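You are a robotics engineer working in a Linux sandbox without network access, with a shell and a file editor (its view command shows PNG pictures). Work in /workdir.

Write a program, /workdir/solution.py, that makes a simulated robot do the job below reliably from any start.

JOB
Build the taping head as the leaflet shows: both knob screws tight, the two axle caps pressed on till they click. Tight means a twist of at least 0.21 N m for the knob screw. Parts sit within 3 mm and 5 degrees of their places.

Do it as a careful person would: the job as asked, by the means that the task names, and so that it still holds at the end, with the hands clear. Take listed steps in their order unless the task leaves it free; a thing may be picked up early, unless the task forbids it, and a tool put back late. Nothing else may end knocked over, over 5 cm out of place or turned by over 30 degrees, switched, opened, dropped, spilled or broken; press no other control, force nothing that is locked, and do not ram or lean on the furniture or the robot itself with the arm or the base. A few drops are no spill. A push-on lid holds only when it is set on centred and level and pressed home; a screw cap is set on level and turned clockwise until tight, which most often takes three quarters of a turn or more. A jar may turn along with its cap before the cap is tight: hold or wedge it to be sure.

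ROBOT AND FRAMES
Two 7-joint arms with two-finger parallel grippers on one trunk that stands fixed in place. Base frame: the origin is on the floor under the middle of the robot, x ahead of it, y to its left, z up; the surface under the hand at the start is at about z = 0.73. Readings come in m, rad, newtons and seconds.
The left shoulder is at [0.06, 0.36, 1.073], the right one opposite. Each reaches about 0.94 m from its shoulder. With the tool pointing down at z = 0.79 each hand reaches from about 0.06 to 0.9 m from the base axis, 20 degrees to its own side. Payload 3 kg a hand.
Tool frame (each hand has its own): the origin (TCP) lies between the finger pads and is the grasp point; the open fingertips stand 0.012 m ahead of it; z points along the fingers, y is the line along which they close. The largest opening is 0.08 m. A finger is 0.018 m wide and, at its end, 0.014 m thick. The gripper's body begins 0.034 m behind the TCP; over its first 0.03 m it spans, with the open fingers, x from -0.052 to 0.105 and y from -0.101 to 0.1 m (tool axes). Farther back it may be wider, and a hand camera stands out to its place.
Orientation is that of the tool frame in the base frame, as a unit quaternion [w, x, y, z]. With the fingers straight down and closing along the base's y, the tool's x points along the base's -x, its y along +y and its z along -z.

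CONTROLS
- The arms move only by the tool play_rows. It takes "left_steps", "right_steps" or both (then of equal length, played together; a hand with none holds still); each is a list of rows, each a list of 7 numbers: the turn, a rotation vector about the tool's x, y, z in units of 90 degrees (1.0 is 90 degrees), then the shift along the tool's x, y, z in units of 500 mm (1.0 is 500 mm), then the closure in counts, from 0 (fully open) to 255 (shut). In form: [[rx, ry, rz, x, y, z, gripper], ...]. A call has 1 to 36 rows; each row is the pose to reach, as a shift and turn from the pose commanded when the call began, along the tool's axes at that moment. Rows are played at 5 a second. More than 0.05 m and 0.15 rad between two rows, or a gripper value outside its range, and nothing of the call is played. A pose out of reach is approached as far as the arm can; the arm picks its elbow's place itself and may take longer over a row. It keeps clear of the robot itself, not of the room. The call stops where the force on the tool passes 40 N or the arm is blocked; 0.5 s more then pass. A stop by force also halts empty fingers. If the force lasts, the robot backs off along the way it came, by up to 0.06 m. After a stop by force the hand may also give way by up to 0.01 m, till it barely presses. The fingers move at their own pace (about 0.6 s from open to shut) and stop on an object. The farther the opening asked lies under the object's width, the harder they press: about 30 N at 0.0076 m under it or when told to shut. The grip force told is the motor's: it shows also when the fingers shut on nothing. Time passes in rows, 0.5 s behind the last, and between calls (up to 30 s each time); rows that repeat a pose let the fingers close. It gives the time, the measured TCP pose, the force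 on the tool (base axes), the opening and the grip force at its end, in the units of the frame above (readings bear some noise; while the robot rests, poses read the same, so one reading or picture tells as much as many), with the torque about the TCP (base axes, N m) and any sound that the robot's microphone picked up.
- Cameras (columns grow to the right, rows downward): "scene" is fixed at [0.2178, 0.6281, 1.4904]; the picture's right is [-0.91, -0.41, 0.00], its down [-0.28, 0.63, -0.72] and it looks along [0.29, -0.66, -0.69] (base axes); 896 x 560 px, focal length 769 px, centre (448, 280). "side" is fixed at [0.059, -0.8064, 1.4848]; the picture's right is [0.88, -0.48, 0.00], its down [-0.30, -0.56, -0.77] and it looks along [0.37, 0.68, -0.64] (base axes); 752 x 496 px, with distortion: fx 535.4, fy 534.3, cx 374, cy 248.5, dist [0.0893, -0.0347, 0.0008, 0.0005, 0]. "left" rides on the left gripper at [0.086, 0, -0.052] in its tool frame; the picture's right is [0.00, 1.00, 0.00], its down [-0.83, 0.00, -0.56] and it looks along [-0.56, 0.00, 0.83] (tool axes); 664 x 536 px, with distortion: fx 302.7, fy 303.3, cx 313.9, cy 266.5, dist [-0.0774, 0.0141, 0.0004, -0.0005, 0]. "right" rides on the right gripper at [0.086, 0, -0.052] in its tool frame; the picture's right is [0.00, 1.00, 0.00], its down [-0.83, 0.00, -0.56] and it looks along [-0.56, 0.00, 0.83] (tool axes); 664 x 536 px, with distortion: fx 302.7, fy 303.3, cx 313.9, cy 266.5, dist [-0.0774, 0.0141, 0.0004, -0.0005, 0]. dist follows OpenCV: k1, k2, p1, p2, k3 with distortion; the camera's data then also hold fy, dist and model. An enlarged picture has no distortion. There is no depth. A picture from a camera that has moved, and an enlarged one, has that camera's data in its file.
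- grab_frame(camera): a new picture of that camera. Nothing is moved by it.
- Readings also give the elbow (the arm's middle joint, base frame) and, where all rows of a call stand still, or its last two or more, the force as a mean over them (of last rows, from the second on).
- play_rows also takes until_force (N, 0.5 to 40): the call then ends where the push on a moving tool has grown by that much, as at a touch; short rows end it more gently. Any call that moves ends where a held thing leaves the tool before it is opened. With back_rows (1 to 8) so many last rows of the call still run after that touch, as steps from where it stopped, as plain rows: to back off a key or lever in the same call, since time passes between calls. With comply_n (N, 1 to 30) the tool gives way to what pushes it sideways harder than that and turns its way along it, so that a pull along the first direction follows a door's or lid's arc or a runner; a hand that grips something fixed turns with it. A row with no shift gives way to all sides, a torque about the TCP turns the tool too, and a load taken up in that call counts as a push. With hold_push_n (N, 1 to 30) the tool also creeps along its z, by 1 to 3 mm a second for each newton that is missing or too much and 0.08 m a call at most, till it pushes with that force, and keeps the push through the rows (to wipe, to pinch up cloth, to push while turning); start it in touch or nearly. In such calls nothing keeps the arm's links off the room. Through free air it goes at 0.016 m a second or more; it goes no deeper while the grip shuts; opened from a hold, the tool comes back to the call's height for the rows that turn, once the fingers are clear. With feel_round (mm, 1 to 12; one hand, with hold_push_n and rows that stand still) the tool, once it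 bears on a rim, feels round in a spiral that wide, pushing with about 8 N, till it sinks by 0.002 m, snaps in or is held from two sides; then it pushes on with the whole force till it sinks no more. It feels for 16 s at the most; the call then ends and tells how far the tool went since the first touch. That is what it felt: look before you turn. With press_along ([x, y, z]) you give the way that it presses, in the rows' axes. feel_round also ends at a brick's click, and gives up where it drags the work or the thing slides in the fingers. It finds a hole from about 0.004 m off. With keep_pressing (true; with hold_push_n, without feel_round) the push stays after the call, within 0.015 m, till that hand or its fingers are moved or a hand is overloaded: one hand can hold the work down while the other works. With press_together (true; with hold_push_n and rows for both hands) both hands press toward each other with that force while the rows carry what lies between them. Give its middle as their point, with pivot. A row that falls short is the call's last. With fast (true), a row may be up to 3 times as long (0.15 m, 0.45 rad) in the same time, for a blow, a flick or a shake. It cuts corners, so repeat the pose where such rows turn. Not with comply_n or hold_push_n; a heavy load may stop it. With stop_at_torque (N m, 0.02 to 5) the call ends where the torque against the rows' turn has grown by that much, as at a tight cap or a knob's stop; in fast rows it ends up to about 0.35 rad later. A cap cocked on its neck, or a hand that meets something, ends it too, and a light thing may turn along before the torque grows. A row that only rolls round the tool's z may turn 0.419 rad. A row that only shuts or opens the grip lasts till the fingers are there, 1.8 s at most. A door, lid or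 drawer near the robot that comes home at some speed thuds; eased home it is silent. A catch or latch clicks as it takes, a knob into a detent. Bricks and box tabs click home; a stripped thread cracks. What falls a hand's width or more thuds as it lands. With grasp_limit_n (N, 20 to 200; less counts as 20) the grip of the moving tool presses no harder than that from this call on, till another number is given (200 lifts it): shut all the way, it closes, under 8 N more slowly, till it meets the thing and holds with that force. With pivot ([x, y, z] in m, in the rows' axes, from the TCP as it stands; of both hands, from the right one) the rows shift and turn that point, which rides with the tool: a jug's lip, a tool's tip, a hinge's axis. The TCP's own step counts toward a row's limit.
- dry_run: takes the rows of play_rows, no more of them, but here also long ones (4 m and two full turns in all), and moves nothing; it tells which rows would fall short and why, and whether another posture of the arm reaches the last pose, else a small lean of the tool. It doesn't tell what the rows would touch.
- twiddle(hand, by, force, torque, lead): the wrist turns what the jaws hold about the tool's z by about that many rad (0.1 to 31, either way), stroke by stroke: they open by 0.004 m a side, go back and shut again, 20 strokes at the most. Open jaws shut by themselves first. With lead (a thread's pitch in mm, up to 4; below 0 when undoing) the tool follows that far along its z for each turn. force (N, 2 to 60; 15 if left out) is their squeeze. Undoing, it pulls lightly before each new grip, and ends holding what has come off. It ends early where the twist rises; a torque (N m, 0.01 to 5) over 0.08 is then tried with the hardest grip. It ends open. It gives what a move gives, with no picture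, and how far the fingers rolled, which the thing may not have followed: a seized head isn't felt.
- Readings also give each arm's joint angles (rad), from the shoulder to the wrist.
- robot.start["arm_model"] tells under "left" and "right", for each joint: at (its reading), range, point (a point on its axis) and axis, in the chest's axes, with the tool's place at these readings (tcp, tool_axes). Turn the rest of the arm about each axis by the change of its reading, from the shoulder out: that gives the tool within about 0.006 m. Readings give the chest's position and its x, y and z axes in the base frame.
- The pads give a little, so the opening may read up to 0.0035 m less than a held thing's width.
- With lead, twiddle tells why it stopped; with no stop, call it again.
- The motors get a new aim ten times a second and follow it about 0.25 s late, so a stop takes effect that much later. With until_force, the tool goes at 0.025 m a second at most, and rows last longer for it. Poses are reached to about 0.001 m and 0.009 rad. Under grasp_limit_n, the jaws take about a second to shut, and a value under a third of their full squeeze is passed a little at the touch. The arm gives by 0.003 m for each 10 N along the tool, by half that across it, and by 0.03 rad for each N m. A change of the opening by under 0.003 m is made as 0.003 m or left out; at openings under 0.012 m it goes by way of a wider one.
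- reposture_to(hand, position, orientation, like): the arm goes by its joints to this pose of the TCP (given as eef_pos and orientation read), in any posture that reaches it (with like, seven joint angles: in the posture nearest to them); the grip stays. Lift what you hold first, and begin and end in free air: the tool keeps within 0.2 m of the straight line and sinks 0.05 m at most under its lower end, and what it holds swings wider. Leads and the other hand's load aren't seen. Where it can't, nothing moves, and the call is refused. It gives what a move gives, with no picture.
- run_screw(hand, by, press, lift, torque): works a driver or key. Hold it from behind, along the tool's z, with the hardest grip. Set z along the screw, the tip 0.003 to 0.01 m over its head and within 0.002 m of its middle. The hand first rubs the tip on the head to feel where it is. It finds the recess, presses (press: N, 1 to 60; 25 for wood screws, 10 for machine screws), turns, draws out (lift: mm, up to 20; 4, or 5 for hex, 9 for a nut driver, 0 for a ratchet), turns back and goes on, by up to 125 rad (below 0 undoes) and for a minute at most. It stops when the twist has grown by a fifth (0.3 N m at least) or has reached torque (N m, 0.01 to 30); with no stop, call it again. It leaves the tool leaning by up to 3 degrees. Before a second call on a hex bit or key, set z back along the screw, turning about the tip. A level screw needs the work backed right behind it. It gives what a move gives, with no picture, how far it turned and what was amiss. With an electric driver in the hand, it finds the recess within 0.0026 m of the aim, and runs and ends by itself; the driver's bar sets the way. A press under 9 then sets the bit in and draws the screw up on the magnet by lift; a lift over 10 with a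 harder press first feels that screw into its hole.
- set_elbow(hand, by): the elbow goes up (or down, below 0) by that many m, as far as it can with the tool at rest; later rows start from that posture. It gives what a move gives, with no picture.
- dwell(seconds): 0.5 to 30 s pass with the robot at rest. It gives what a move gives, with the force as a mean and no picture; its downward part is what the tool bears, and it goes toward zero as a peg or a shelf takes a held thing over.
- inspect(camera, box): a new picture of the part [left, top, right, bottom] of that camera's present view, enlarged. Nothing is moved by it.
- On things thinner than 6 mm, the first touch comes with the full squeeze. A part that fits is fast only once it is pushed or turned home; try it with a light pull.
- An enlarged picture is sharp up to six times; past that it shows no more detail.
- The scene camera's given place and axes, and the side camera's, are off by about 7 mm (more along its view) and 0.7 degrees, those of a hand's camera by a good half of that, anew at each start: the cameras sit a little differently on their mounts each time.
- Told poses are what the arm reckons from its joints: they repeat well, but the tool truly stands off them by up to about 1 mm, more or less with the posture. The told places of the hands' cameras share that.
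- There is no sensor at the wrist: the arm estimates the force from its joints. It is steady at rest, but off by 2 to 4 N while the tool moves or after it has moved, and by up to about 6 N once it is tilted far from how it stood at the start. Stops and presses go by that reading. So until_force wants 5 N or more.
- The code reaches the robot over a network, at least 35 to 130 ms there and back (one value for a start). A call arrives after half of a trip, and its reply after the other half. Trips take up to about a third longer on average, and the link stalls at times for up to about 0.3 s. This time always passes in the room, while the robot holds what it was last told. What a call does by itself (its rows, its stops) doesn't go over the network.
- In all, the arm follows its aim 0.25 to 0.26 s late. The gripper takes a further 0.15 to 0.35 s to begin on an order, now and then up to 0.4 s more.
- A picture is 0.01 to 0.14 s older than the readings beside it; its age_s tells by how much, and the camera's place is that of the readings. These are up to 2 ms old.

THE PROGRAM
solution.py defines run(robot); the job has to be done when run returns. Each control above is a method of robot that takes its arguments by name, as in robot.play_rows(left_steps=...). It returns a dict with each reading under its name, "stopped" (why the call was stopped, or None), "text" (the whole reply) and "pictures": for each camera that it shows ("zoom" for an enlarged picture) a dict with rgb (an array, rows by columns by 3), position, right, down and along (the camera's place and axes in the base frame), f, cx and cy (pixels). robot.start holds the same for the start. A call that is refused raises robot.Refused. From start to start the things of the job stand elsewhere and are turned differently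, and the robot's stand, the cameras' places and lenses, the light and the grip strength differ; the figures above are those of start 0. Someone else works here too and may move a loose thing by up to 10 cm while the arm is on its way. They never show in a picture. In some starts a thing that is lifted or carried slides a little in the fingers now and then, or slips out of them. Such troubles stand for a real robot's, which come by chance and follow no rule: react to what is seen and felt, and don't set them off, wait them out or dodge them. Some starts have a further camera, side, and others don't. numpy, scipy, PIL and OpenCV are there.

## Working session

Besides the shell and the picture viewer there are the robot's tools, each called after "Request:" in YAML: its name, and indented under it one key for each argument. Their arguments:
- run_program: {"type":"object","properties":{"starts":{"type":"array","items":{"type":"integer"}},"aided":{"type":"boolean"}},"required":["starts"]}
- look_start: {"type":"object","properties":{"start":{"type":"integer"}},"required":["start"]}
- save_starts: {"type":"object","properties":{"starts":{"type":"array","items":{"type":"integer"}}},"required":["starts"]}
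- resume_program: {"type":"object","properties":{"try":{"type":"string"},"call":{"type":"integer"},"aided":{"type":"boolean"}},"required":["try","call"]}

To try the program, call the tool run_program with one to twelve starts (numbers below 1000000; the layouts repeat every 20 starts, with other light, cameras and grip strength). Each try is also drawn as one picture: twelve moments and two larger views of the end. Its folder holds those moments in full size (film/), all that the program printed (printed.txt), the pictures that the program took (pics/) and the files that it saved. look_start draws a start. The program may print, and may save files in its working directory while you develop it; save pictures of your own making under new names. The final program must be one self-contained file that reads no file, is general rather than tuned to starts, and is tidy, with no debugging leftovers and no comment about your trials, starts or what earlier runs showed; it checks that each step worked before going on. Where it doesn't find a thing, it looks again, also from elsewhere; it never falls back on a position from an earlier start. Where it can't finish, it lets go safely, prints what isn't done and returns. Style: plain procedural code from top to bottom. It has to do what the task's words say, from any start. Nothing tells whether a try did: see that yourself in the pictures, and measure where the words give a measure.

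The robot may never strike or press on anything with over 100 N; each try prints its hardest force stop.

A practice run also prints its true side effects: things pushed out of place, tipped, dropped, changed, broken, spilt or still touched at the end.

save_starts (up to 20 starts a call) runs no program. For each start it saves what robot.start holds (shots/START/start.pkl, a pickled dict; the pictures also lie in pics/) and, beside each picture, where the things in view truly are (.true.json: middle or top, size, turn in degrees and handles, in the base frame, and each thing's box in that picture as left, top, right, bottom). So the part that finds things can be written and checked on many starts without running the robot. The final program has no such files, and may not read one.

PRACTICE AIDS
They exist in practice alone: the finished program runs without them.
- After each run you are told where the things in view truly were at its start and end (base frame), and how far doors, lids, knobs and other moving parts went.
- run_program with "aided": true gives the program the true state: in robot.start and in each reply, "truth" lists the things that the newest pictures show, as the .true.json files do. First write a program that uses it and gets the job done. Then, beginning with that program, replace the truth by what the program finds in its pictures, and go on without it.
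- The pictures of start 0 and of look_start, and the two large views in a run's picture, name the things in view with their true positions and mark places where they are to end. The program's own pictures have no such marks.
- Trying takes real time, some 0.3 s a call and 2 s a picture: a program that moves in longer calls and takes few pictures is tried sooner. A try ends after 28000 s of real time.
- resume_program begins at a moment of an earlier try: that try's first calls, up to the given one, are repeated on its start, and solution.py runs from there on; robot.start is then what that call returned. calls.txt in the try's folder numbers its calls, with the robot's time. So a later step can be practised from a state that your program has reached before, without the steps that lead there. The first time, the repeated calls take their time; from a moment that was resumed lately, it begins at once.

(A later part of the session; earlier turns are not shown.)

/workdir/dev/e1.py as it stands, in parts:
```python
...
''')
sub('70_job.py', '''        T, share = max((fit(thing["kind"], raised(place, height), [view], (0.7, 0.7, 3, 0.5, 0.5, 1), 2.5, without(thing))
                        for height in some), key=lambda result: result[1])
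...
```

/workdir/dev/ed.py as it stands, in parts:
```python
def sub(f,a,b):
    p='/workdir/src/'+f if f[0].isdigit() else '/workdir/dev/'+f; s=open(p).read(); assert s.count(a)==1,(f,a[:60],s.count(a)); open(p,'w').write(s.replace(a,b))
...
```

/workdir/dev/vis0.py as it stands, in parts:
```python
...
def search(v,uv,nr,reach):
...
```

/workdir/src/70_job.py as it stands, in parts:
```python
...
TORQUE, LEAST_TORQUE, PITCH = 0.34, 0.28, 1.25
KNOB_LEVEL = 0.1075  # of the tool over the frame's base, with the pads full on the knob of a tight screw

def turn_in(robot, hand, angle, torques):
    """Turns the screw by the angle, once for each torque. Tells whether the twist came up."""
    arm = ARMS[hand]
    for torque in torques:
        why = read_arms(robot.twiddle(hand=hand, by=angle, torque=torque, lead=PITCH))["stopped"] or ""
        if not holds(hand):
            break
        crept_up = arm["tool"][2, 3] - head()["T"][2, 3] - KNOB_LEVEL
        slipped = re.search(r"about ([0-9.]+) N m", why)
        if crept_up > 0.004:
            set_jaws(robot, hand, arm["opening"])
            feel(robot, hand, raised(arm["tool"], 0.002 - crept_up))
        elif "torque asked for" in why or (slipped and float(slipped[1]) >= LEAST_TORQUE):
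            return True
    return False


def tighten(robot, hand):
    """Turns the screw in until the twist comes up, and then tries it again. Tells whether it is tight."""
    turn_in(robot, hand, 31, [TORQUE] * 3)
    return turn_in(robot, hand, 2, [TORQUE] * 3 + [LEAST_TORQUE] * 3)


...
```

```bash
cd /workdir/runs; cat > /workdir/dev/tw.py <<'E'
import glob,re,sys
for d in sorted(glob.glob('/workdir/runs/'+sys.argv[1]+'_start*')):
    L=open(d+'/log.txt').read().split('\n'); out=[]; step=''
    for i,l in enumerate(L):
        if '=====' in l: step=l
        if 'screw' in step and 'lowered' in l and i+2<len(L) and 'twiddle' in L[i+2]:
            out.append('|| low'+l.split()[-1].strip(']')+('!40' if '40 N' in L[i-1] else '' if 'force' in L[i-1] else 'nostop'))
        if ' twiddle ' in l:
            m=re.search(r"'by': (\d+), 'torque': ([0-9.]+)",l); z=float(l.split(' z ')[-1])
            why='T' if 'torque asked' in l else ('S'+re.search(r'about ([0-9.]+) N m',l)[1] if re.search(r'about ([0-9.]+) N m',l) else ('N' if 'nothing' in l else '-'))
            out.append(f"{m[1]}{'w' if m[2]!='0.34' else ''}:{why}@{z*1000-800:.1f}")
            if 'until_force' in L[i+1]: out.append('v'+('stop' if 'stopped' in L[i+1] else ''))
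    print(d[-3:],' '.join(out))
E
python /workdir/dev/tw.py 052; grep -B6 -A3 '40 N' 052*/log.txt | cut -c1-330
```

```text
212 || low0.8 31:-@51.0 v 31:T@39.7 v 31:T@38.6 2:T@38.8 || low1.1 31:-@45.7 v 31:T@39.2 2:T@39.2
214 || low 31:-@40.5 v 31:T@35.9 2:T@36.0 || low1.2 31:-@39.5 31:T@37.8 2:T@37.9
220 || low0.9 31:-@39.2 31:T@36.6 2:T@36.6 || low1.2 31:-@44.4 v 31:T@35.6 2:T@35.5
221 || low0.7 31:-@43.2 v 31:T@36.4 2:T@36.4 || low1.2 31:-@39.9 v 31:T@36.3 2:T@36.2
222 || low1.8 31:-@38.8 31:T@37.9 2:T@37.9 || low 31:-@39.7 31:T@38.7 2:T@38.7
223 || low1.1 31:-@41.4 v 31:T@38.0 2:T@38.3 || low1.1 31:-@41.5 v 31:T@36.9 2:T@36.9
224 || low1.4 31:-@39.0 31:T@37.4 2:-@37.3 2:T@37.3 || low1.6 31:-@40.7 v 31:T@36.5 2:T@36.6
225 || low0.8 31:-@40.3 v 31:T@36.8 2:T@36.9 || low1.4 31:-@41.6 v 31:T@36.3 2:T@36.4
226 || low1.6 31:-@41.5 v 31:T@37.3 2:T@37.4 || low1.2 31:-@39.2 31:T@35.9 2:T@35.8
227 || low1.1 31:-@43.2 v 31:T@36.2 2:T@36.1 || low0.5 31:-@39.8 31:T@37.8 2:T@37.9
228 || low1.3 31:-@40.0 31:T@39.2 2:T@39.4 || low0.7 31:-@40.1 31:-@39.9 31:T@40.0 2:T@40.0
229 || low2.3 31:-@38.3 31:T@35.3 2:T@35.3 || low 31:-@37.7 31:T@35.0 2:T@35.0
052_start222/log.txt-[602 1036s]     MULTI 0.86 d[-0.7 -0.1  0.2]
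052_start222/log.txt-[603 1042s]  < line_up = [ 0.3677 -0.1755  0.8204]y74t0.1 cpu4.9
052_start222/log.txt-[603 1042s]  residual [-0.2  0.   8.8]
052_start222/log.txt-[604 1044s]  play_rows {'until_force': 10} |  | F [-1.5, -1.9, -0.4] M [0.08, -0.04, -0.01] gap 0.0172 z 0.8349
052_start222/log.txt-[604 1044s]  lowered True [-0.2 -0.1 -0.3]
052_start222/log.txt-[604 1044s] < put = [ 0.3677 -0.1755  0.8204]y74t0.1 cpu5.0
052_start222/log.txt:[605 1045s]  play_rows {'until_force': 28} | heard: snap / stopped in row 5 (right hand): the force on the tool passed its limit at 40 N (the readings are from after the stop); the commanded pose is now the measured one | F [-5.3, -1.8, 1.0] M [0.05, -0.17, 0.04] gap 0.0174 z 0.828
052_start222/log.txt-[608 1048s]   fit measure_thing head share 0.78 n685 d[ 0.3  0.4 -0.3] r[ 0.  -0.4 -0.4]
052_start222/log.txt-[609 1048s]   fit seated cap share 0.99 n90 d[ 0.  -0.3  0.3] r[ 0.3 -0.   0. ]
052_start222/log.txt-[609 1048s]  < gap_over = 0.00034882707294481285 cpu0.6
--
052_start228/log.txt-[584 1072s]   fit measure_thing head share 0.90 n675 d[-0.  -0.5 -0.1] r[ 0. -0.  0.]
052_start228/log.txt-[585 1075s]  < line_up = [ 0.3932 -0.2246  0.8201]y73t0.2 cpu1.1
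052_start228/log.txt-[585 1075s]  residual [-0.2 -0.1  8.6]
052_start228/log.txt-[586 1076s]  play_rows {'until_force': 10} |  | F [-0.9, -1.3, 1.0] M [0.09, -0.1, 0.2] gap 0.0171 z 0.8356
052_start228/log.txt-[586 1076s]  lowered True [0.3 0.3 0.1]
052_start228/log.txt-[586 1076s] < put = [ 0.3932 -0.2246  0.8201]y73t0.2 cpu1.1
052_start228/log.txt:[587 1078s]  play_rows {'until_force': 28} | heard: snap / stopped in row 5 (right hand): the force on the tool passed its limit at 40 N (the readings are from after the stop); the commanded pose is now the measured one | F [0.0, -0.4, 1.3] M [0.11, -0.28, -0.05] gap 0.0174 z 0.828
052_start228/log.txt-[590 1081s]   fit measure_thing head share 0.89 n687 d[-0.2  0.1  0.1] r[-0.   0.  -0.1]
052_start228/log.txt-[591 1081s]   fit seated cap share 0.99 n91 d[-0.1 -0.1  0.5] r[ 0.  -0.1  0. ]
052_start228/log.txt-[591 1081s]  < gap_over = 0.0004761378309152686 cpu0.5
```

```bash
cd /workdir/runs; for s in 212 220 221 227 228 229; do echo "# $s"; grep -E 'twiddle|lowered' 052_start$s/log.txt | grep -B1 twiddle | sed -e "s/{'hand': '\(.\)[a-z]*', 'by'://; s/'torque'://; s/'lead': 1.25}//; s/stopped: the twist at the wrist rose to the torque asked for/T/" | cut -c1-200; done; grep -B1 -h 'lowered' 052_start22[01]/log.txt | grep -A1 'until_force' | tail -24 | cut -c1-300 | grep -A1 stopped
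```

```text
# 212
[459 646s]  lowered True [-0.1  0.2  0.8]
[460 710s]  twiddle  31,  0.34,  | fingers rolled: 18.85 / strokes: 7 | F [0.8, -3.8, 0.5] M [0.37, 0.02, -0.13] gap 0.041 z 0.851
[463 770s]  twiddle  31,  0.34,  | fingers rolled: 10.821 / strokes: 6 / T | F [0.8, -1.5, 0.2] M [0.21, 0.23, -0.2] gap 0.0413 z 0.8397
[466 787s]  twiddle  31,  0.34,  | fingers rolled: 1.1 / strokes: 3 / T | F [-0.4, -1.6, 0.4] M [0.32, 0.03, -0.08] gap 0.041 z 0.8386
[467 800s]  twiddle  2,  0.34,  | fingers rolled: 0.367 / strokes: 2 / T | F [1.7, -3.2, 0.1] M [0.41, 0.07, 0.08] gap 0.0424 z 0.8388
--
[532 891s]  lowered True [0.5 0.  1.1]
[533 954s]  twiddle  31,  0.34,  | fingers rolled: 18.85 / strokes: 7 | F [0.9, -2.3, 1.3] M [0.2, 0.24, -0.05] gap 0.0413 z 0.8457
[536 1012s]  twiddle  31,  0.34,  | fingers rolled: 10.821 / strokes: 6 / T | F [0.6, -1.8, -0.4] M [0.18, -0.04, -0.07] gap 0.0416 z 0.8392
[537 1024s]  twiddle  2,  0.34,  | fingers rolled: 0.017 / strokes: 2 / T | F [-0.2, -1.8, 0.9] M [0.18, 0.27, -0.07] gap 0.0416 z 0.8392
# 220
[451 598s]  lowered True [-0.7  0.3  0.9]
[452 663s]  twiddle  31,  0.34,  | fingers rolled: 18.85 / strokes: 7 | F [-1.6, 0.3, 0.5] M [-0.32, -0.1, 0.19] gap 0.0417 z 0.8392
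[453 722s]  twiddle  31,  0.34,  | fingers rolled: 10.838 / strokes: 6 / T | F [-0.8, 0.2, -0.2] M [-0.12, -0.11, 0.07] gap 0.0417 z 0.8366
[454 735s]  twiddle  2,  0.34,  | fingers rolled: 0.035 / strokes: 2 / T | F [-0.6, -1.1, -0.7] M [0.07, -0.02, 0.02] gap 0.0417 z 0.8366
--
[585 917s]  lowered True [-0.2 -0.1  1.2]
[586 982s]  twiddle  31,  0.34,  | fingers rolled: 18.151 / strokes: 7 | F [-0.8, 0.2, 1.4] M [-0.22, -0.05, 0.1] gap 0.0414 z 0.8444
[589 1043s]  twiddle  31,  0.34,  | fingers rolled: 11.537 / strokes: 6 / T | F [-1.2, 0.2, 0.3] M [-0.15, -0.11, 0.13] gap 0.0417 z 0.8356
[590 1055s]  twiddle  2,  0.34,  | fingers rolled: 0.017 / strokes: 2 / T | F [-1.3, -1.5, -0.3] M [0.02, -0.03, 0.02] gap 0.0417 z 0.8355
# 221
[434 609s]  lowered True [ 0.1 -0.1  0.7]
[435 676s]  twiddle  31,  0.34,  | fingers rolled: 18.85 / strokes: 7 | F [-0.2, -0.3, -0.6] M [0.02, -0.08, 0.0] gap 0.0413 z 0.8432
[438 739s]  twiddle  31,  0.34,  | fingers rolled: 10.821 / strokes: 6 / T | F [1.2, -1.1, -1.0] M [0.11, 0.1, -0.05] gap 0.0417 z 0.8364
[439 752s]  twiddle  2,  0.34,  | fingers rolled: 0.14 / strokes: 2 / T | F [1.1, -0.3, -1.7] M [0.06, 0.08, -0.07] gap 0.0417 z 0.8364
--
[503 840s]  lowered True [-0.3 -0.2  1.2]
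[504 907s]  twiddle  31,  0.34,  | fingers rolled: 18.85 / strokes: 7 | F [0.1, -0.3, -0.4] M [0.05, -0.07, -0.08] gap 0.0421 z 0.8399
[507 969s]  twiddle  31,  0.34,  | fingers rolled: 10.838 / strokes: 6 / T | F [-0.7, -0.8, -0.8] M [0.06, -0.06, -0.01] gap 0.0425 z 0.8363
[508 981s]  twiddle  2,  0.34,  | fingers rolled: 0.035 / strokes: 2 / T | F [-0.5, -0.8, -2.2] M [0.06, 0.0, -0.23] gap 0.0417 z 0.8362
# 227
[592 821s]  lowered True [-0.1  0.2  1.1]
[593 885s]  twiddle  31,  0.34,  | fingers rolled: 18.151 / strokes: 7 | F [0.0, 0.5, -1.0] M [0.07, -0.05, 0.0] gap 0.0416 z 0.8432
[596 946s]  twiddle  31,  0.34,  | fingers rolled: 11.449 / strokes: 6 / T | F [1.1, -0.5, 0.3] M [0.06, 0.26, 0.09] gap 0.0418 z 0.8362
[597 959s]  twiddle  2,  0.34,  | fingers rolled: 0.017 / strokes: 2 / T | F [-0.3, -0.1, -0.6] M [0.07, 0.17, -0.01] gap 0.0418 z 0.8361
--
[661 1043s]  lowered True [ 0.  -0.1  0.5]
[662 1110s]  twiddle  31,  0.34,  | fingers rolled: 18.675 / strokes: 7 | F [1.1, 0.3, -0.7] M [0.07, 0.17, 0.0] gap 0.042 z 0.8398
[663 1169s]  twiddle  31,  0.34,  | fingers rolled: 10.821 / strokes: 6 / T | F [0.0, 0.0, -0.3] M [0.06, 0.04, -0.01] gap 0.0422 z 0.8378
[664 1184s]  twiddle  2,  0.34,  | fingers rolled: 0.297 / strokes: 2 / T | F [0.5, 0.1, -0.7] M [0.08, 0.05, 0.04] gap 0.0425 z 0.8379
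# 228
[488 675s]  lowered True [-0.1  0.2  1.3]
[489 737s]  twiddle  31,  0.34,  | fingers rolled: 19.024 / strokes: 7 | F [0.2, -0.7, 0.9] M [0.14, -0.12, -0.01] gap 0.0417 z 0.84
[490 793s]  twiddle  31,  0.34,  | fingers rolled: 10.385 / strokes: 6 / T | F [0.6, -0.5, 0.8] M [0.18, -0.21, -0.02] gap 0.0417 z 0.8392
[491 808s]  twiddle  2,  0.34,  | fingers rolled: 1.1 / strokes: 3 / T | F [0.0, -1.2, 1.1] M [0.29, -0.08, 0.07] gap 0.0414 z 0.8394
--
[555 893s]  lowered True [0.3 0.4 0.7]
[556 955s]  twiddle  31,  0.34,  | fingers rolled: 19.024 / strokes: 7 | F [-1.0, -0.7, 0.6] M [0.01, -0.38, 0.08] gap 0.0414 z 0.8401
[557 1021s]  twiddle  31,  0.34,  | fingers rolled: 11.624 / strokes: 7 | F [0.1, -0.6, 1.2] M [0.27, -0.05, 0.09] gap 0.0409 z 0.8399
[558 1034s]  twiddle  31,  0.34,  | fingers rolled: 0.017 / strokes: 2 / T | F [0.3, -0.5, 1.1] M [0.11, -0.11, 0.09] gap 0.0426 z 0.84
[559 1045s]  twiddle  2,  0.34,  | fingers rolled: 0.017 / strokes: 2 / T | F [-1.5, 0.2, 1.7] M [0.12, -0.19, -0.01] gap 0.0414 z 0.84
# 229
[426 593s]  lowered True [-0.4 -0.2  2.3]
[427 658s]  twiddle  31,  0.34,  | fingers rolled: 19.024 / strokes: 7 | F [-2.2, -0.3, 1.6] M [-0.03, -0.2, 0.02] gap 0.0415 z 0.8383
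[428 716s]  twiddle  31,  0.34,  | fingers rolled: 10.385 / strokes: 6 / T | F [-2.0, -0.4, 2.0] M [-0.04, -0.18, -0.04] gap 0.0418 z 0.8353
[429 729s]  twiddle  2,  0.34,  | fingers rolled: 0.017 / strokes: 2 / T | F [-2.4, 0.1, 1.4] M [-0.11, -0.22, -0.02] gap 0.0418 z 0.8353
--
[494 819s]  lowered True [0.5 0.4 1. ]
[495 884s]  twiddle  31,  0.34,  | fingers rolled: 18.675 / strokes: 7 | F [-2.8, -1.3, 1.8] M [-0.08, -0.27, 0.05] gap 0.0415 z 0.8377
[496 943s]  twiddle  31,  0.34,  | fingers rolled: 10.838 / strokes: 6 / T | F [-1.8, -0.7, 1.7] M [-0.21, 0.02, 0.2] gap 0.0418 z 0.835
[497 956s]  twiddle  2,  0.34,  | fingers rolled: 0.035 / strokes: 2 / T | F [-3.5, -0.6, 0.7] M [-0.08, -0.24, 0.11] gap 0.0418 z 0.835
```

```bash
cd /workdir/dev && python - <<'E'
from ed import *
sub('70_job.py','KNOB_LEVEL = 0.1075  # of the tool over the frame\'s base, with the pads full on the knob of a tight screw','KNOB_LEVEL = 0.1055  # of the tool over the frame\'s base, with the pads full on the knob of a tight screw')
sub('70_job.py','turn_in(robot, hand, 31, [TORQUE] * 3)','turn_in(robot, hand, 12, [TORQUE] * 6)')
sub('70_job.py','''    """Turns the screw by the angle, once for each torque. Tells whether the twist came up."""
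''','''    """Turns the screw by the angle, once for each torque, keeping the jaws well down on the knob.

    Tells whether the twist came up.
    """
''')
E
python build.py && awk 'length>120' ../solution.py; cp ../solution.py sol_053.py; diff sol_049.py sol_053.py; python -m pyflakes ../solution.py 2>/dev/null
```

```text
1723c1723
<          *[("screw", (*post, 73.4), 4) for post in POSTS],
---
>          *[("screw", (*post, 73.4), 5) for post in POSTS],
1725a1726
> KNOB_LEVEL = 0.1055  # of the tool over the frame's base, with the pads full on the knob of a tight screw
1729c1730,1734
<     """Turns the screw by the angle, once for each torque. Tells whether the twist came up."""
---
>     """Turns the screw by the angle, once for each torque, keeping the jaws well down on the knob.
> 
>     Tells whether the twist came up.
>     """
>     arm = ARMS[hand]
1731a1737,1739
>         if not holds(hand):
>             break
>         crept_up = arm["tool"][2, 3] - head()["T"][2, 3] - KNOB_LEVEL
1733c1741,1744
<         if "torque asked for" in why or (slipped and float(slipped[1]) >= LEAST_TORQUE):
---
>         if crept_up > 0.004:
>             set_jaws(robot, hand, arm["opening"])
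>             feel(robot, hand, raised(arm["tool"], 0.002 - crept_up))
>         elif "torque asked for" in why or (slipped and float(slipped[1]) >= LEAST_TORQUE):
1739,1743c1750,1752
<     """Turns the screw in until the twist comes up, and then follows that up. Tells whether it is tight."""
<     if not turn_in(robot, hand, 31, [TORQUE] * 3) and not turn_in(robot, hand, 4, [LEAST_TORQUE] * 3):
<         return False
<     turn_in(robot, hand, 2, [TORQUE] * 3)
<     return True
---
>     """Turns the screw in until the twist comes up, and then tries it again. Tells whether it is tight."""
>     turn_in(robot, hand, 12, [TORQUE] * 6)
>     return turn_in(robot, hand, 2, [TORQUE] * 3 + [LEAST_TORQUE] * 3)
```

Request:
run_program:
  starts: [230,231,232,233,234,235,236,237,238,239,240,241]

```text
start 230: the program ran to its end; ended at 1078 s after 593 calls; force stops 0; side effects: none; picture: runs/053_start230/film.png
truly, at the start (base frame, m): head frame middle [0.423, -0.146, 0.778], turned -85.0 degrees; spacer sleeve middle [0.378, 0.161, 0.764], turned 172.0 degrees; spacer sleeve middle [0.514, 0.077, 0.764], turned 46.0 degrees; guide roller middle [0.44, 0.031, 0.763], turned 13.0 degrees; guide roller middle [0.577, -0.003, 0.763], turned 96.0 degrees; guide roller middle [0.316, 0.173, 0.763], turned 40.0 degrees; wiper roller middle [0.372, 0.027, 0.763], turned -32.0 degrees; press roller middle [0.47, 0.158, 0.758], turned 115.0 degrees; flanged bush middle [0.279, -0.158, 0.739], turned -159.0 degrees; flanged bush middle [0.312, 0.014, 0.739], turned -56.0 degrees; tape chute middle [0.496, 0.239, 0.763], turned -143.0 degrees; cover plate middle [0.347, -0.42, 0.746], turned -90.0 degrees; knob screw middle [0.551, -0.212, 0.74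], turned -158.0 degrees; knob screw middle [0.488, -0.336, 0.74], turned 124.0 degrees; axle cap middle [0.615, -0.441, 0.738], turned -12.0 degrees; axle cap middle [0.603, -0.38, 0.738], turned -36.0 degrees
truly, at the end (base frame, m): head frame middle [0.423, -0.147, 0.778], turned -85.0 degrees; spacer sleeve middle [0.479, -0.24, 0.777], turned 152.0 degrees; spacer sleeve middle [0.366, -0.054, 0.777], turned 22.0 degrees; guide roller middle [0.465, -0.131, 0.776], turned 42.0 degrees; guide roller middle [0.457, -0.055, 0.776], turned 126.0 degrees; guide roller middle [0.413, -0.092, 0.776], turned -73.0 degrees; wiper roller middle [0.393, -0.242, 0.776], turned -40.0 degrees; press roller middle [0.436, -0.19, 0.777], turned 35.0 degrees; flanged bush middle [0.437, -0.19, 0.752], turned -155.0 degrees; flanged bush middle [0.436, -0.19, 0.801], turned -145.0 degrees; tape chute middle [0.378, -0.149, 0.776], turned -85.0 degrees; cover plate middle [0.423, -0.147, 0.826], turned -85.0 degrees; knob screw middle [0.479, -0.24, 0.821], turned -43.0 degrees; knob screw middle [0.367, -0.053, 0.821], turned -174.0 degrees; axle cap middle [0.437, -0.19, 0.825], turned 27.0 degrees; axle cap middle [0.393, -0.242, 0.825], turned -47.0 degrees

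start 231: the program ran to its end; ended at 1284 s after 684 calls; force stops 0; side effects: none; picture: runs/053_start231/film.png
truly, at the start (base frame, m): head frame middle [0.503, -0.069, 0.778], turned 90.0 degrees; spacer sleeve middle [0.639, 0.373, 0.764], turned -95.0 degrees; spacer sleeve middle [0.674, 0.198, 0.764], turned 110.0 degrees; guide roller middle [0.596, 0.14, 0.763], turned 13.0 degrees; guide roller middle [0.423, 0.263, 0.763], turned -63.0 degrees; guide roller middle [0.697, 0.252, 0.763], turned 146.0 degrees; wiper roller middle [0.654, -0.026, 0.763], turned -62.0 degrees; press roller middle [0.407, 0.318, 0.758], turned 179.0 degrees; flanged bush middle [0.383, -0.019, 0.739], turned 6.0 degrees; flanged bush middle [0.474, 0.093, 0.739], turned -76.0 degrees; tape chute middle [0.378, 0.047, 0.763], turned -40.0 degrees; cover plate middle [0.411, -0.368, 0.746], turned -95.0 degrees; knob screw middle [0.641, -0.146, 0.74], turned -13.0 degrees; knob screw middle [0.414, -0.126, 0.74], turned 5.0 degrees; axle cap middle [0.659, -0.303, 0.738], turned 40.0 degrees; axle cap middle [0.673, -0.439, 0.738], turned -34.0 degrees
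truly, at the end (base frame, m): head frame middle [0.503, -0.069, 0.778], turned 90.0 degrees; spacer sleeve middle [0.551, -0.167, 0.777], turned -157.0 degrees; spacer sleeve middle [0.455, 0.029, 0.777], turned 92.0 degrees; guide roller middle [0.461, -0.158, 0.776], turned -20.0 degrees; guide roller middle [0.459, -0.081, 0.776], turned -91.0 degrees; guide roller middle [0.509, -0.126, 0.776], turned 129.0 degrees; wiper roller middle [0.54, 0.023, 0.776], turned -133.0 degrees; press roller middle [0.493, -0.025, 0.777], turned 146.0 degrees; flanged bush middle [0.493, -0.025, 0.752], turned 46.0 degrees; flanged bush middle [0.493, -0.025, 0.801], turned -42.0 degrees; tape chute middle [0.547, -0.071, 0.776], turned 90.0 degrees; cover plate middle [0.503, -0.069, 0.826], turned 91.0 degrees; knob screw middle [0.551, -0.167, 0.821], turned 145.0 degrees; knob screw middle [0.454, 0.028, 0.821], turned -44.0 degrees; axle cap middle [0.54, 0.023, 0.825], turned 113.0 degrees; axle cap middle [0.492, -0.025, 0.825], turned 13.0 degrees

start 232: the program ran to its end; ended at 1133 s after 613 calls; force stops 0; side effects: none; picture: runs/053_start232/film.png
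truly, at the start (base frame, m): head frame middle [0.528, -0.037, 0.778], turned -89.0 degrees; spacer sleeve middle [0.393, 0.146, 0.764], turned 116.0 degrees; spacer sleeve middle [0.502, 0.215, 0.764], turned 82.0 degrees; guide roller middle [0.394, -0.003, 0.763], turned 79.0 degrees; guide roller middle [0.673, -0.055, 0.763], turned -41.0 degrees; guide roller middle [0.459, 0.377, 0.763], turned 107.0 degrees; wiper roller middle [0.426, 0.047, 0.763], turned -89.0 degrees; press roller middle [0.619, 0.251, 0.758], turned 103.0 degrees; flanged bush middle [0.783, 0.254, 0.739], turned -178.0 degrees; flanged bush middle [0.432, 0.214, 0.739], turned -90.0 degrees; tape chute middle [0.553, 0.169, 0.763], turned 2.0 degrees; cover plate middle [0.509, -0.305, 0.746], turned -90.0 degrees; knob screw middle [0.664, -0.171, 0.74], turned -69.0 degrees; knob screw middle [0.654, -0.406, 0.74], turned 39.0 degrees; axle cap middle [0.391, -0.206, 0.738], turned 57.0 degrees; axle cap middle [0.407, -0.16, 0.738], turned 34.0 degrees
truly, at the end (base frame, m): head frame middle [0.525, -0.038, 0.778], turned -89.0 degrees; spacer sleeve middle [0.476, 0.06, 0.777], turned 110.0 degrees; spacer sleeve middle [0.574, -0.135, 0.777], turned 55.0 degrees; guide roller middle [0.569, -0.025, 0.776], turned 148.0 degrees; guide roller middle [0.519, 0.018, 0.776], turned -1.0 degrees; guide roller middle [0.567, 0.051, 0.776], turned 66.0 degrees; wiper roller middle [0.488, -0.13, 0.776], turned -22.0 degrees; press roller middle [0.535, -0.081, 0.777], turned 79.0 degrees; flanged bush middle [0.535, -0.082, 0.752], turned 163.0 degrees; flanged bush middle [0.535, -0.081, 0.801], turned -11.0 degrees; tape chute middle [0.48, -0.036, 0.776], turned -90.0 degrees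; cover plate middle [0.525, -0.038, 0.826], turned -89.0 degrees; knob screw middle [0.476, 0.06, 0.821], turned -112.0 degrees; knob screw middle [0.574, -0.135, 0.821], turned 84.0 degrees; axle cap middle [0.535, -0.082, 0.825], turned 61.0 degrees; axle cap middle [0.488, -0.13, 0.825], turned 46.0 degrees

start 233: the program ran to its end; ended at 1032 s after 568 calls; force stops 0; side effects: none; picture: runs/053_start233/film.png
truly, at the start (base frame, m): head frame middle [0.571, 0.061, 0.778], turned -76.0 degrees; spacer sleeve middle [0.367, 0.326, 0.764], turned -62.0 degrees; spacer sleeve middle [0.608, 0.432, 0.764], turned 16.0 degrees; guide roller middle [0.348, 0.003, 0.763], turned -87.0 degrees; guide roller middle [0.405, 0.394, 0.763], turned -152.0 degrees; guide roller middle [0.449, 0.22, 0.763], turned -150.0 degrees; wiper roller middle [0.527, 0.262, 0.763], turned 136.0 degrees; press roller middle [0.429, 0.132, 0.758], turned 148.0 degrees; flanged bush middle [0.36, 0.064, 0.739], turned 159.0 degrees; flanged bush middle [0.376, 0.236, 0.739], turned -113.0 degrees; tape chute middle [0.442, 0.325, 0.763], turned 125.0 degrees; cover plate middle [0.411, -0.251, 0.746], turned 97.0 degrees; knob screw middle [0.609, -0.279, 0.74], turned -142.0 degrees; knob screw middle [0.524, -0.13, 0.74], turned 75.0 degrees; axle cap middle [0.605, -0.199, 0.738], turned -158.0 degrees; axle cap middle [0.599, -0.148, 0.738], turned -91.0 degrees
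truly, at the end (base frame, m): head frame middle [0.57, 0.061, 0.778], turned -76.0 degrees; spacer sleeve middle [0.64, -0.023, 0.777], turned -168.0 degrees; spacer sleeve middle [0.501, 0.145, 0.777], turned -16.0 degrees; guide roller middle [0.59, 0.156, 0.776], turned -115.0 degrees; guide roller middle [0.551, 0.113, 0.776], turned 171.0 degrees; guide roller middle [0.61, 0.083, 0.776], turned -173.0 degrees; wiper roller middle [0.555, -0.038, 0.776], turned 101.0 degrees; press roller middle [0.591, 0.02, 0.777], turned -122.0 degrees; flanged bush middle [0.591, 0.021, 0.801], turned -82.0 degrees; tape chute middle [0.527, 0.052, 0.776], turned -76.0 degrees; cover plate middle [0.57, 0.06, 0.826], turned -76.0 degrees; knob screw middle [0.64, -0.023, 0.821], turned -62.0 degrees; knob screw middle [0.5, 0.144, 0.821], turned -38.0 degrees; axle cap middle [0.59, 0.02, 0.825], turned -126.0 degrees; axle cap middle [0.555, -0.038, 0.825], turned -157.0 degrees

start 234: the program ran to its end; ended at 1196 s after 625 calls; force stops 0; side effects: none; picture: runs/053_start234/film.png
truly, at the start (base frame, m): head frame middle [0.549, -0.153, 0.778], turned -90.0 degrees; spacer sleeve middle [0.406, 0.277, 0.764], turned -140.0 degrees; spacer sleeve middle [0.513, 0.231, 0.764], turned 170.0 degrees; guide roller middle [0.451, 0.114, 0.763], turned 47.0 degrees; guide roller middle [0.386, -0.075, 0.763], turned -30.0 degrees; guide roller middle [0.584, 0.0, 0.763], turned -22.0 degrees; wiper roller middle [0.397, 0.174, 0.763], turned 29.0 degrees; press roller middle [0.584, 0.231, 0.758], turned -102.0 degrees; flanged bush middle [0.438, -0.125, 0.739], turned 61.0 degrees; flanged bush middle [0.492, 0.173, 0.739],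 turned -86.0 degrees; tape chute middle [0.589, 0.064, 0.763], turned 32.0 degrees; cover plate middle [0.461, -0.437, 0.746], turned 94.0 degrees; knob screw middle [0.398, -0.216, 0.74], turned 86.0 degrees; knob screw middle [0.652, -0.573, 0.74], turned -43.0 degrees; axle cap middle [0.436, -0.274, 0.738], turned 22.0 degrees; axle cap middle [0.643, -0.185, 0.738], turned -52.0 degrees
truly, at the end (base frame, m): head frame middle [0.547, -0.153, 0.778], turned -91.0 degrees; spacer sleeve middle [0.594, -0.252, 0.777], turned -178.0 degrees; spacer sleeve middle [0.501, -0.055, 0.777], turned 136.0 degrees; guide roller middle [0.59, -0.065, 0.776], turned 43.0 degrees; guide roller middle [0.591, -0.142, 0.776], turned -14.0 degrees; guide roller middle [0.541, -0.097, 0.776], turned 9.0 degrees; wiper roller middle [0.508, -0.245, 0.776], turned -4.0 degrees; press roller middle [0.557, -0.197, 0.777], turned 145.0 degrees; flanged bush middle [0.557, -0.197, 0.752], turned 25.0 degrees; flanged bush middle [0.557, -0.197, 0.801], turned -16.0 degrees; tape chute middle [0.503, -0.15, 0.776], turned -91.0 degrees; cover plate middle [0.548, -0.153, 0.826], turned -91.0 degrees; knob screw middle [0.5, -0.054, 0.821], turned 88.0 degrees; knob screw middle [0.594, -0.251, 0.821], turned -46.0 degrees; axle cap middle [0.557, -0.197, 0.825], turned 30.0 degrees; axle cap middle [0.508, -0.244, 0.825], turned 13.0 degrees

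start 235: the program ran to its end; ended at 1032 s after 600 calls; force stops 0; side effects: none; picture: runs/053_start235/film.png
truly, at the start (base frame, m): head frame middle [0.391, 0.03, 0.778], turned -178.0 degrees; spacer sleeve middle [0.295, 0.175, 0.764], turned 88.0 degrees; spacer sleeve middle [0.499, 0.219, 0.764], turned 91.0 degrees; guide roller middle [0.259, -0.131, 0.763], turned -91.0 degrees; guide roller middle [0.248, 0.268, 0.763], turned -49.0 degrees; guide roller middle [0.402, 0.195, 0.763], turned 103.0 degrees; wiper roller middle [0.53, 0.317, 0.763], turned 53.0 degrees; press roller middle [0.361, 0.421, 0.758], turned 136.0 degrees; flanged bush middle [0.429, -0.111, 0.739], turned 132.0 degrees; flanged bush middle [0.353, 0.147, 0.739], turned -69.0 degrees; tape chute middle [0.655, 0.266, 0.763], turned 81.0 degrees; cover plate middle [0.317, -0.286, 0.746], turned -93.0 degrees; knob screw middle [0.575, -0.31, 0.74], turned 64.0 degrees; knob screw middle [0.554, -0.268, 0.74], turned -17.0 degrees; axle cap middle [0.452, -0.16, 0.738], turned -174.0 degrees; axle cap middle [0.306, -0.134, 0.738], turned 113.0 degrees
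truly, at the end (base frame, m): head frame middle [0.39, 0.029, 0.778], turned -178.0 degrees; spacer sleeve middle [0.294, -0.022, 0.777], turned 37.0 degrees; spacer sleeve middle [0.487, 0.08, 0.777], turned 78.0 degrees; guide roller middle [0.404, -0.014, 0.776], turned -60.0 degrees; guide roller middle [0.446, 0.037, 0.776], turned 103.0 degrees; guide roller middle [0.48, -0.01, 0.776], turned 93.0 degrees; wiper roller middle [0.297, 0.064, 0.776], turned 0.0 degrees; press roller middle [0.346, 0.017, 0.777], turned 68.0 degrees; flanged bush middle [0.347, 0.018, 0.752], turned 156.0 degrees; flanged bush middle [0.347, 0.018, 0.801], turned -104.0 degrees; tape chute middle [0.391, 0.074, 0.776], turned -178.0 degrees; cover plate middle [0.39, 0.029, 0.826], turned -178.0 degrees; knob screw middle [0.294, -0.022, 0.821], turned 172.0 degrees; knob screw middle [0.487, 0.081, 0.821], turned 147.0 degrees; axle cap middle [0.347, 0.018, 0.825], turned -176.0 degrees; axle cap middle [0.297, 0.064, 0.825], turned 125.0 degrees

start 236: the program ran to its end; ended at 1189 s after 704 calls; force stops 0; side effects: none; picture: runs/053_start236/film.png
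truly, at the start (base frame, m): head frame middle [0.545, -0.09, 0.778], turned -79.0 degrees; spacer sleeve middle [0.336, -0.141, 0.764], turned 8.0 degrees; spacer sleeve middle [0.569, 0.163, 0.764], turned 103.0 degrees; guide roller middle [0.35, -0.027, 0.763], turned -100.0 degrees; guide roller middle [0.408, 0.058, 0.763], turned 149.0 degrees; guide roller middle [0.422, 0.196, 0.763], turned 118.0 degrees; wiper roller middle [0.565, 0.263, 0.763], turned -52.0 degrees; press roller middle [0.489, 0.185, 0.758], turned 179.0 degrees; flanged bush middle [0.411, -0.009, 0.739], turned 144.0 degrees; flanged bush middle [0.461, 0.12, 0.739], turned -106.0 degrees; tape chute middle [0.483, 0.33, 0.763], turned -111.0 degrees; cover plate middle [0.42, -0.467, 0.746], turned 89.0 degrees; knob screw middle [0.402, -0.104, 0.74], turned -124.0 degrees; knob screw middle [0.682, -0.385, 0.74], turned -22.0 degrees; axle cap middle [0.361, -0.278, 0.738], turned 96.0 degrees; axle cap middle [0.411, -0.179, 0.738], turned -33.0 degrees
truly, at the end (base frame, m): head frame middle [0.545, -0.09, 0.778], turned -79.0 degrees; spacer sleeve middle [0.611, -0.176, 0.777], turned 11.0 degrees; spacer sleeve middle [0.478, -0.004, 0.777], turned 81.0 degrees; guide roller middle [0.585, -0.07, 0.776], turned -92.0 degrees; guide roller middle [0.568, 0.005, 0.776], turned 158.0 degrees; guide roller middle [0.528, -0.037, 0.776], turned 95.0 degrees; wiper roller middle [0.526, -0.188, 0.776], turned -107.0 degrees; press roller middle [0.563, -0.131, 0.777], turned 159.0 degrees; flanged bush middle [0.563, -0.131, 0.752], turned 60.0 degrees; flanged bush middle [0.563, -0.131, 0.801], turned -65.0 degrees; tape chute middle [0.501, -0.097, 0.776], turned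 -79.0 degrees; cover plate middle [0.545, -0.09, 0.826], turned -79.0 degrees; knob screw middle [0.478, -0.004, 0.821], turned -43.0 degrees; knob screw middle [0.611, -0.177, 0.821], turned 109.0 degrees; axle cap middle [0.526, -0.188, 0.825], turned 119.0 degrees; axle cap middle [0.563, -0.131, 0.825], turned 3.0 degrees

start 237: the program ran to its end; ended at 1137 s after 625 calls; force stops 0; side effects: none; picture: runs/053_start237/film.png
truly, at the start (base frame, m): head frame middle [0.41, -0.109, 0.778], turned -85.0 degrees; spacer sleeve middle [0.544, -0.155, 0.764], turned 12.0 degrees; spacer sleeve middle [0.504, 0.151, 0.764], turned 2.0 degrees; guide roller middle [0.247, -0.037, 0.763], turned -151.0 degrees; guide roller middle [0.32, 0.32, 0.763], turned -142.0 degrees; guide roller middle [0.263, 0.061, 0.763], turned -73.0 degrees; wiper roller middle [0.549, 0.095, 0.763], turned 50.0 degrees; press roller middle [0.463, 0.224, 0.758], turned -26.0 degrees; flanged bush middle [0.453, 0.099, 0.739], turned -143.0 degrees; flanged bush middle [0.378, 0.166, 0.739], turned -109.0 degrees; tape chute middle [0.253, -0.197, 0.763], turned -127.0 degrees; cover plate middle [0.324, -0.45, 0.746], turned 112.0 degrees; knob screw middle [0.544, -0.435, 0.74], turned 155.0 degrees; knob screw middle [0.452, -0.257, 0.74], turned 163.0 degrees; axle cap middle [0.252, -0.123, 0.738], turned 87.0 degrees; axle cap middle [0.533, -0.085, 0.738], turned 65.0 degrees
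truly, at the end (base frame, m): head frame middle [0.41, -0.109, 0.778], turned -85.0 degrees; spacer sleeve middle [0.467, -0.202, 0.777], turned 62.0 degrees; spacer sleeve middle [0.353, -0.016, 0.777], turned 6.0 degrees; guide roller middle [0.444, -0.018, 0.776], turned -119.0 degrees; guide roller middle [0.399, -0.054, 0.776], turned -115.0 degrees; guide roller middle [0.453, -0.094, 0.776], turned -62.0 degrees; wiper roller middle [0.38, -0.204, 0.776], turned -30.0 degrees; press roller middle [0.423, -0.152, 0.777], turned -50.0 degrees; flanged bush middle [0.423, -0.152, 0.752], turned -114.0 degrees; flanged bush middle [0.423, -0.152, 0.801], turned -155.0 degrees; tape chute middle [0.365, -0.112, 0.776], turned -85.0 degrees; cover plate middle [0.41, -0.109, 0.826], turned -85.0 degrees; knob screw middle [0.353, -0.016, 0.821], turned 1.0 degrees; knob screw middle [0.466, -0.203, 0.821], turned -6.0 degrees; axle cap middle [0.424, -0.152, 0.825], turned 151.0 degrees; axle cap middle [0.38, -0.204, 0.825], turned 165.0 degrees

start 238: the program ran to its end; ended at 1094 s after 588 calls; force stops 0; side effects: none; picture: runs/053_start238/film.png
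truly, at the start (base frame, m): head frame middle [0.521, 0.011, 0.778], turned 179.0 degrees; spacer sleeve middle [0.655, 0.215, 0.764], turned -77.0 degrees; spacer sleeve middle [0.497, 0.221, 0.764], turned 78.0 degrees; guide roller middle [0.518, 0.394, 0.763], turned -115.0 degrees; guide roller middle [0.488, 0.142, 0.763], turned 0.0 degrees; guide roller middle [0.341, 0.187, 0.763], turned 168.0 degrees; wiper roller middle [0.618, 0.354, 0.763], turned -123.0 degrees; press roller middle [0.44, 0.506, 0.758], turned -63.0 degrees; flanged bush middle [0.403, 0.238, 0.739], turned -68.0 degrees; flanged bush middle [0.498, 0.313, 0.739], turned -89.0 degrees; tape chute middle [0.555, 0.304, 0.763], turned 116.0 degrees; cover plate middle [0.404, -0.249, 0.746], turned -89.0 degrees; knob screw middle [0.675, -0.196, 0.74], turned 38.0 degrees; knob screw middle [0.512, -0.129, 0.74], turned 158.0 degrees; axle cap middle [0.344, -0.084, 0.738], turned 22.0 degrees; axle cap middle [0.721, -0.136, 0.738], turned -95.0 degrees
truly, at the end (base frame, m): head frame middle [0.521, 0.01, 0.778], turned 179.0 degrees; spacer sleeve middle [0.422, -0.037, 0.777], turned -157.0 degrees; spacer sleeve middle [0.62, 0.057, 0.777], turned 69.0 degrees; guide roller middle [0.609, -0.033, 0.776], turned -157.0 degrees; guide roller middle [0.533, -0.034, 0.776], turned -10.0 degrees; guide roller middle [0.577, 0.015, 0.776], turned 166.0 degrees; wiper roller middle [0.429, 0.049, 0.776], turned -160.0 degrees; press roller middle [0.477, 0.0, 0.777], turned -115.0 degrees; flanged bush middle [0.477, 0.0, 0.752], turned -142.0 degrees; flanged bush middle [0.477, 0.0, 0.801], turned -19.0 degrees; tape chute middle [0.523, 0.054, 0.776], turned 180.0 degrees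; cover plate middle [0.521, 0.01, 0.826], turned 179.0 degrees; knob screw middle [0.422, -0.037, 0.821], turned 146.0 degrees; knob screw middle [0.619, 0.057, 0.821], turned -32.0 degrees; axle cap middle [0.477, 0.001, 0.825], turned 48.0 degrees; axle cap middle [0.429, 0.049, 0.825], turned -105.0 degrees

start 239: the program ran to its end; ended at 1084 s after 590 calls; force stops 0; side effects: none; picture: runs/053_start239/film.png
truly, at the start (base frame, m): head frame middle [0.457, -0.054, 0.778], turned -90.0 degrees; spacer sleeve middle [0.452, 0.277, 0.764], turned -85.0 degrees; spacer sleeve middle [0.304, 0.318, 0.764], turned 37.0 degrees; guide roller middle [0.362, 0.102, 0.763], turned -158.0 degrees; guide roller middle [0.485, 0.214, 0.763], turned 87.0 degrees; guide roller middle [0.513, 0.114, 0.763], turned 48.0 degrees; wiper roller middle [0.599, 0.248, 0.763], turned 113.0 degrees; press roller middle [0.525, 0.323, 0.758], turned -132.0 degrees; flanged bush middle [0.603, -0.022, 0.739], turned 28.0 degrees; flanged bush middle [0.379, 0.252, 0.739], turned -86.0 degrees; tape chute middle [0.685, 0.151, 0.763], turned 129.0 degrees; cover plate middle [0.352, -0.35, 0.746], turned -99.0 degrees; knob screw middle [0.563, -0.24, 0.74], turned 134.0 degrees; knob screw middle [0.485, -0.413, 0.74], turned -177.0 degrees; axle cap middle [0.586, -0.133, 0.738], turned 157.0 degrees; axle cap middle [0.334, -0.16, 0.738], turned 70.0 degrees
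truly, at the end (base frame, m): head frame middle [0.456, -0.054, 0.778], turned -90.0 degrees; spacer sleeve middle [0.408, 0.044, 0.777], turned -118.0 degrees; spacer sleeve middle [0.504, -0.152, 0.777], turned -81.0 degrees; guide roller middle [0.5, -0.043, 0.776], turned -159.0 degrees; guide roller middle [0.499, 0.033, 0.776], turned 59.0 degrees; guide roller middle [0.451, 0.002, 0.776], turned 36.0 degrees; wiper roller middle [0.418, -0.146, 0.776], turned 72.0 degrees; press roller middle [0.466, -0.098, 0.777], turned -135.0 degrees; flanged bush middle [0.466, -0.098, 0.752], turned -57.0 degrees; flanged bush middle [0.466, -0.098, 0.801], turned 175.0 degrees; tape chute middle [0.411, -0.052, 0.776], turned -90.0 degrees; cover plate middle [0.456, -0.055, 0.826], turned -90.0 degrees; knob screw middle [0.408, 0.044, 0.821], turned 151.0 degrees; knob screw middle [0.504, -0.152, 0.821], turned -61.0 degrees; axle cap middle [0.466, -0.098, 0.825], turned 92.0 degrees; axle cap middle [0.418, -0.146, 0.825], turned -25.0 degrees

start 240: the program ran to its end; ended at 1034 s after 590 calls; force stops 0; side effects: none; picture: runs/053_start240/film.png
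truly, at the start (base frame, m): head frame middle [0.445, -0.009, 0.778], turned -85.0 degrees; spacer sleeve middle [0.491, 0.192, 0.764], turned -99.0 degrees; spacer sleeve middle [0.689, 0.316, 0.764], turned 137.0 degrees; guide roller middle [0.421, 0.236, 0.763], turned 148.0 degrees; guide roller middle [0.336, -0.032, 0.763], turned -83.0 degrees; guide roller middle [0.335, 0.174, 0.763], turned 112.0 degrees; wiper roller middle [0.649, 0.198, 0.763], turned -75.0 degrees; press roller middle [0.58, 0.057, 0.758], turned -97.0 degrees; flanged bush middle [0.321, -0.161, 0.739], turned 178.0 degrees; flanged bush middle [0.415, 0.152, 0.739], turned -76.0 degrees; tape chute middle [0.466, 0.263, 0.763], turned -85.0 degrees; cover plate middle [0.455, -0.455, 0.746], turned -92.0 degrees; knob screw middle [0.648, -0.327, 0.74], turned -102.0 degrees; knob screw middle [0.575, -0.257, 0.74], turned 71.0 degrees; axle cap middle [0.512, -0.185, 0.738], turned 26.0 degrees; axle cap middle [0.583, -0.485, 0.738], turned -34.0 degrees
truly, at the end (base frame, m): head frame middle [0.444, -0.009, 0.778], turned -85.0 degrees; spacer sleeve middle [0.387, 0.085, 0.777], turned -117.0 degrees; spacer sleeve middle [0.5, -0.102, 0.777], turned 97.0 degrees; guide roller middle [0.478, 0.083, 0.776], turned 63.0 degrees; guide roller middle [0.433, 0.046, 0.776], turned -167.0 degrees; guide roller middle [0.487, 0.008, 0.776], turned 109.0 degrees; press roller middle [0.458, -0.051, 0.777], turned -141.0 degrees; flanged bush middle [0.458, -0.051, 0.752], turned -178.0 degrees; flanged bush middle [0.458, -0.051, 0.801], turned -101.0 degrees; tape chute middle [0.4, -0.01, 0.776], turned -85.0 degrees; cover plate middle [0.444, -0.009, 0.826], turned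 -85.0 degrees; knob screw middle [0.387, 0.085, 0.821], turned -46.0 degrees; knob screw middle [0.501, -0.102, 0.821], turned 141.0 degrees; axle cap middle [0.415, -0.104, 0.825], turned 34.0 degrees; axle cap middle [0.458, -0.052, 0.825], turned -28.0 degrees

start 241: the program ran to its end; ended at 1027 s after 571 calls; force stops 0; side effects: none; picture: runs/053_start241/film.png
truly, at the start (base frame, m): head frame middle [0.442, -0.011, 0.778], turned 91.0 degrees; spacer sleeve middle [0.423, 0.381, 0.764], turned -168.0 degrees; spacer sleeve middle [0.567, 0.071, 0.764], turned 18.0 degrees; guide roller middle [0.554, 0.25, 0.763], turned 62.0 degrees; guide roller middle [0.603, -0.039, 0.763], turned -14.0 degrees; guide roller middle [0.703, 0.214, 0.763], turned 39.0 degrees; wiper roller middle [0.454, 0.325, 0.763], turned -173.0 degrees; press roller middle [0.478, 0.174, 0.758], turned 20.0 degrees; flanged bush middle [0.337, 0.025, 0.739], turned 26.0 degrees; flanged bush middle [0.367, 0.151, 0.739], turned -102.0 degrees; tape chute middle [0.348, 0.257, 0.763], turned 26.0 degrees; cover plate middle [0.376, -0.314, 0.746], turned -92.0 degrees; knob screw middle [0.542, -0.243, 0.74], turned -42.0 degrees; knob screw middle [0.575, -0.201, 0.74], turned -151.0 degrees; axle cap middle [0.599, 0.014, 0.738], turned 147.0 degrees; axle cap middle [0.461, -0.163, 0.738], turned -30.0 degrees
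truly, at the end (base frame, m): head frame middle [0.441, -0.011, 0.778], turned 91.0 degrees; spacer sleeve middle [0.49, -0.108, 0.777], turned 134.0 degrees; spacer sleeve middle [0.39, 0.086, 0.777], turned 77.0 degrees; guide roller middle [0.4, -0.1, 0.776], turned 20.0 degrees; guide roller middle [0.397, -0.024, 0.776], turned -118.0 degrees; guide roller middle [0.448, -0.067, 0.776], turned -53.0 degrees; wiper roller middle [0.477, 0.082, 0.776], turned 155.0 degrees; press roller middle [0.429, 0.033, 0.777], turned 2.0 degrees; flanged bush middle [0.43, 0.033, 0.752], turned -43.0 degrees; flanged bush middle [0.43, 0.033, 0.801], turned -51.0 degrees; tape chute middle [0.486, -0.012, 0.776], turned 91.0 degrees; cover plate middle [0.441, -0.012, 0.826], turned 91.0 degrees; knob screw middle [0.391, 0.086, 0.821], turned -5.0 degrees; knob screw middle [0.491, -0.108, 0.821], turned -117.0 degrees; axle cap middle [0.43, 0.033, 0.825], turned 58.0 degrees; axle cap middle [0.477, 0.081, 0.825], turned -23.0 degrees
```

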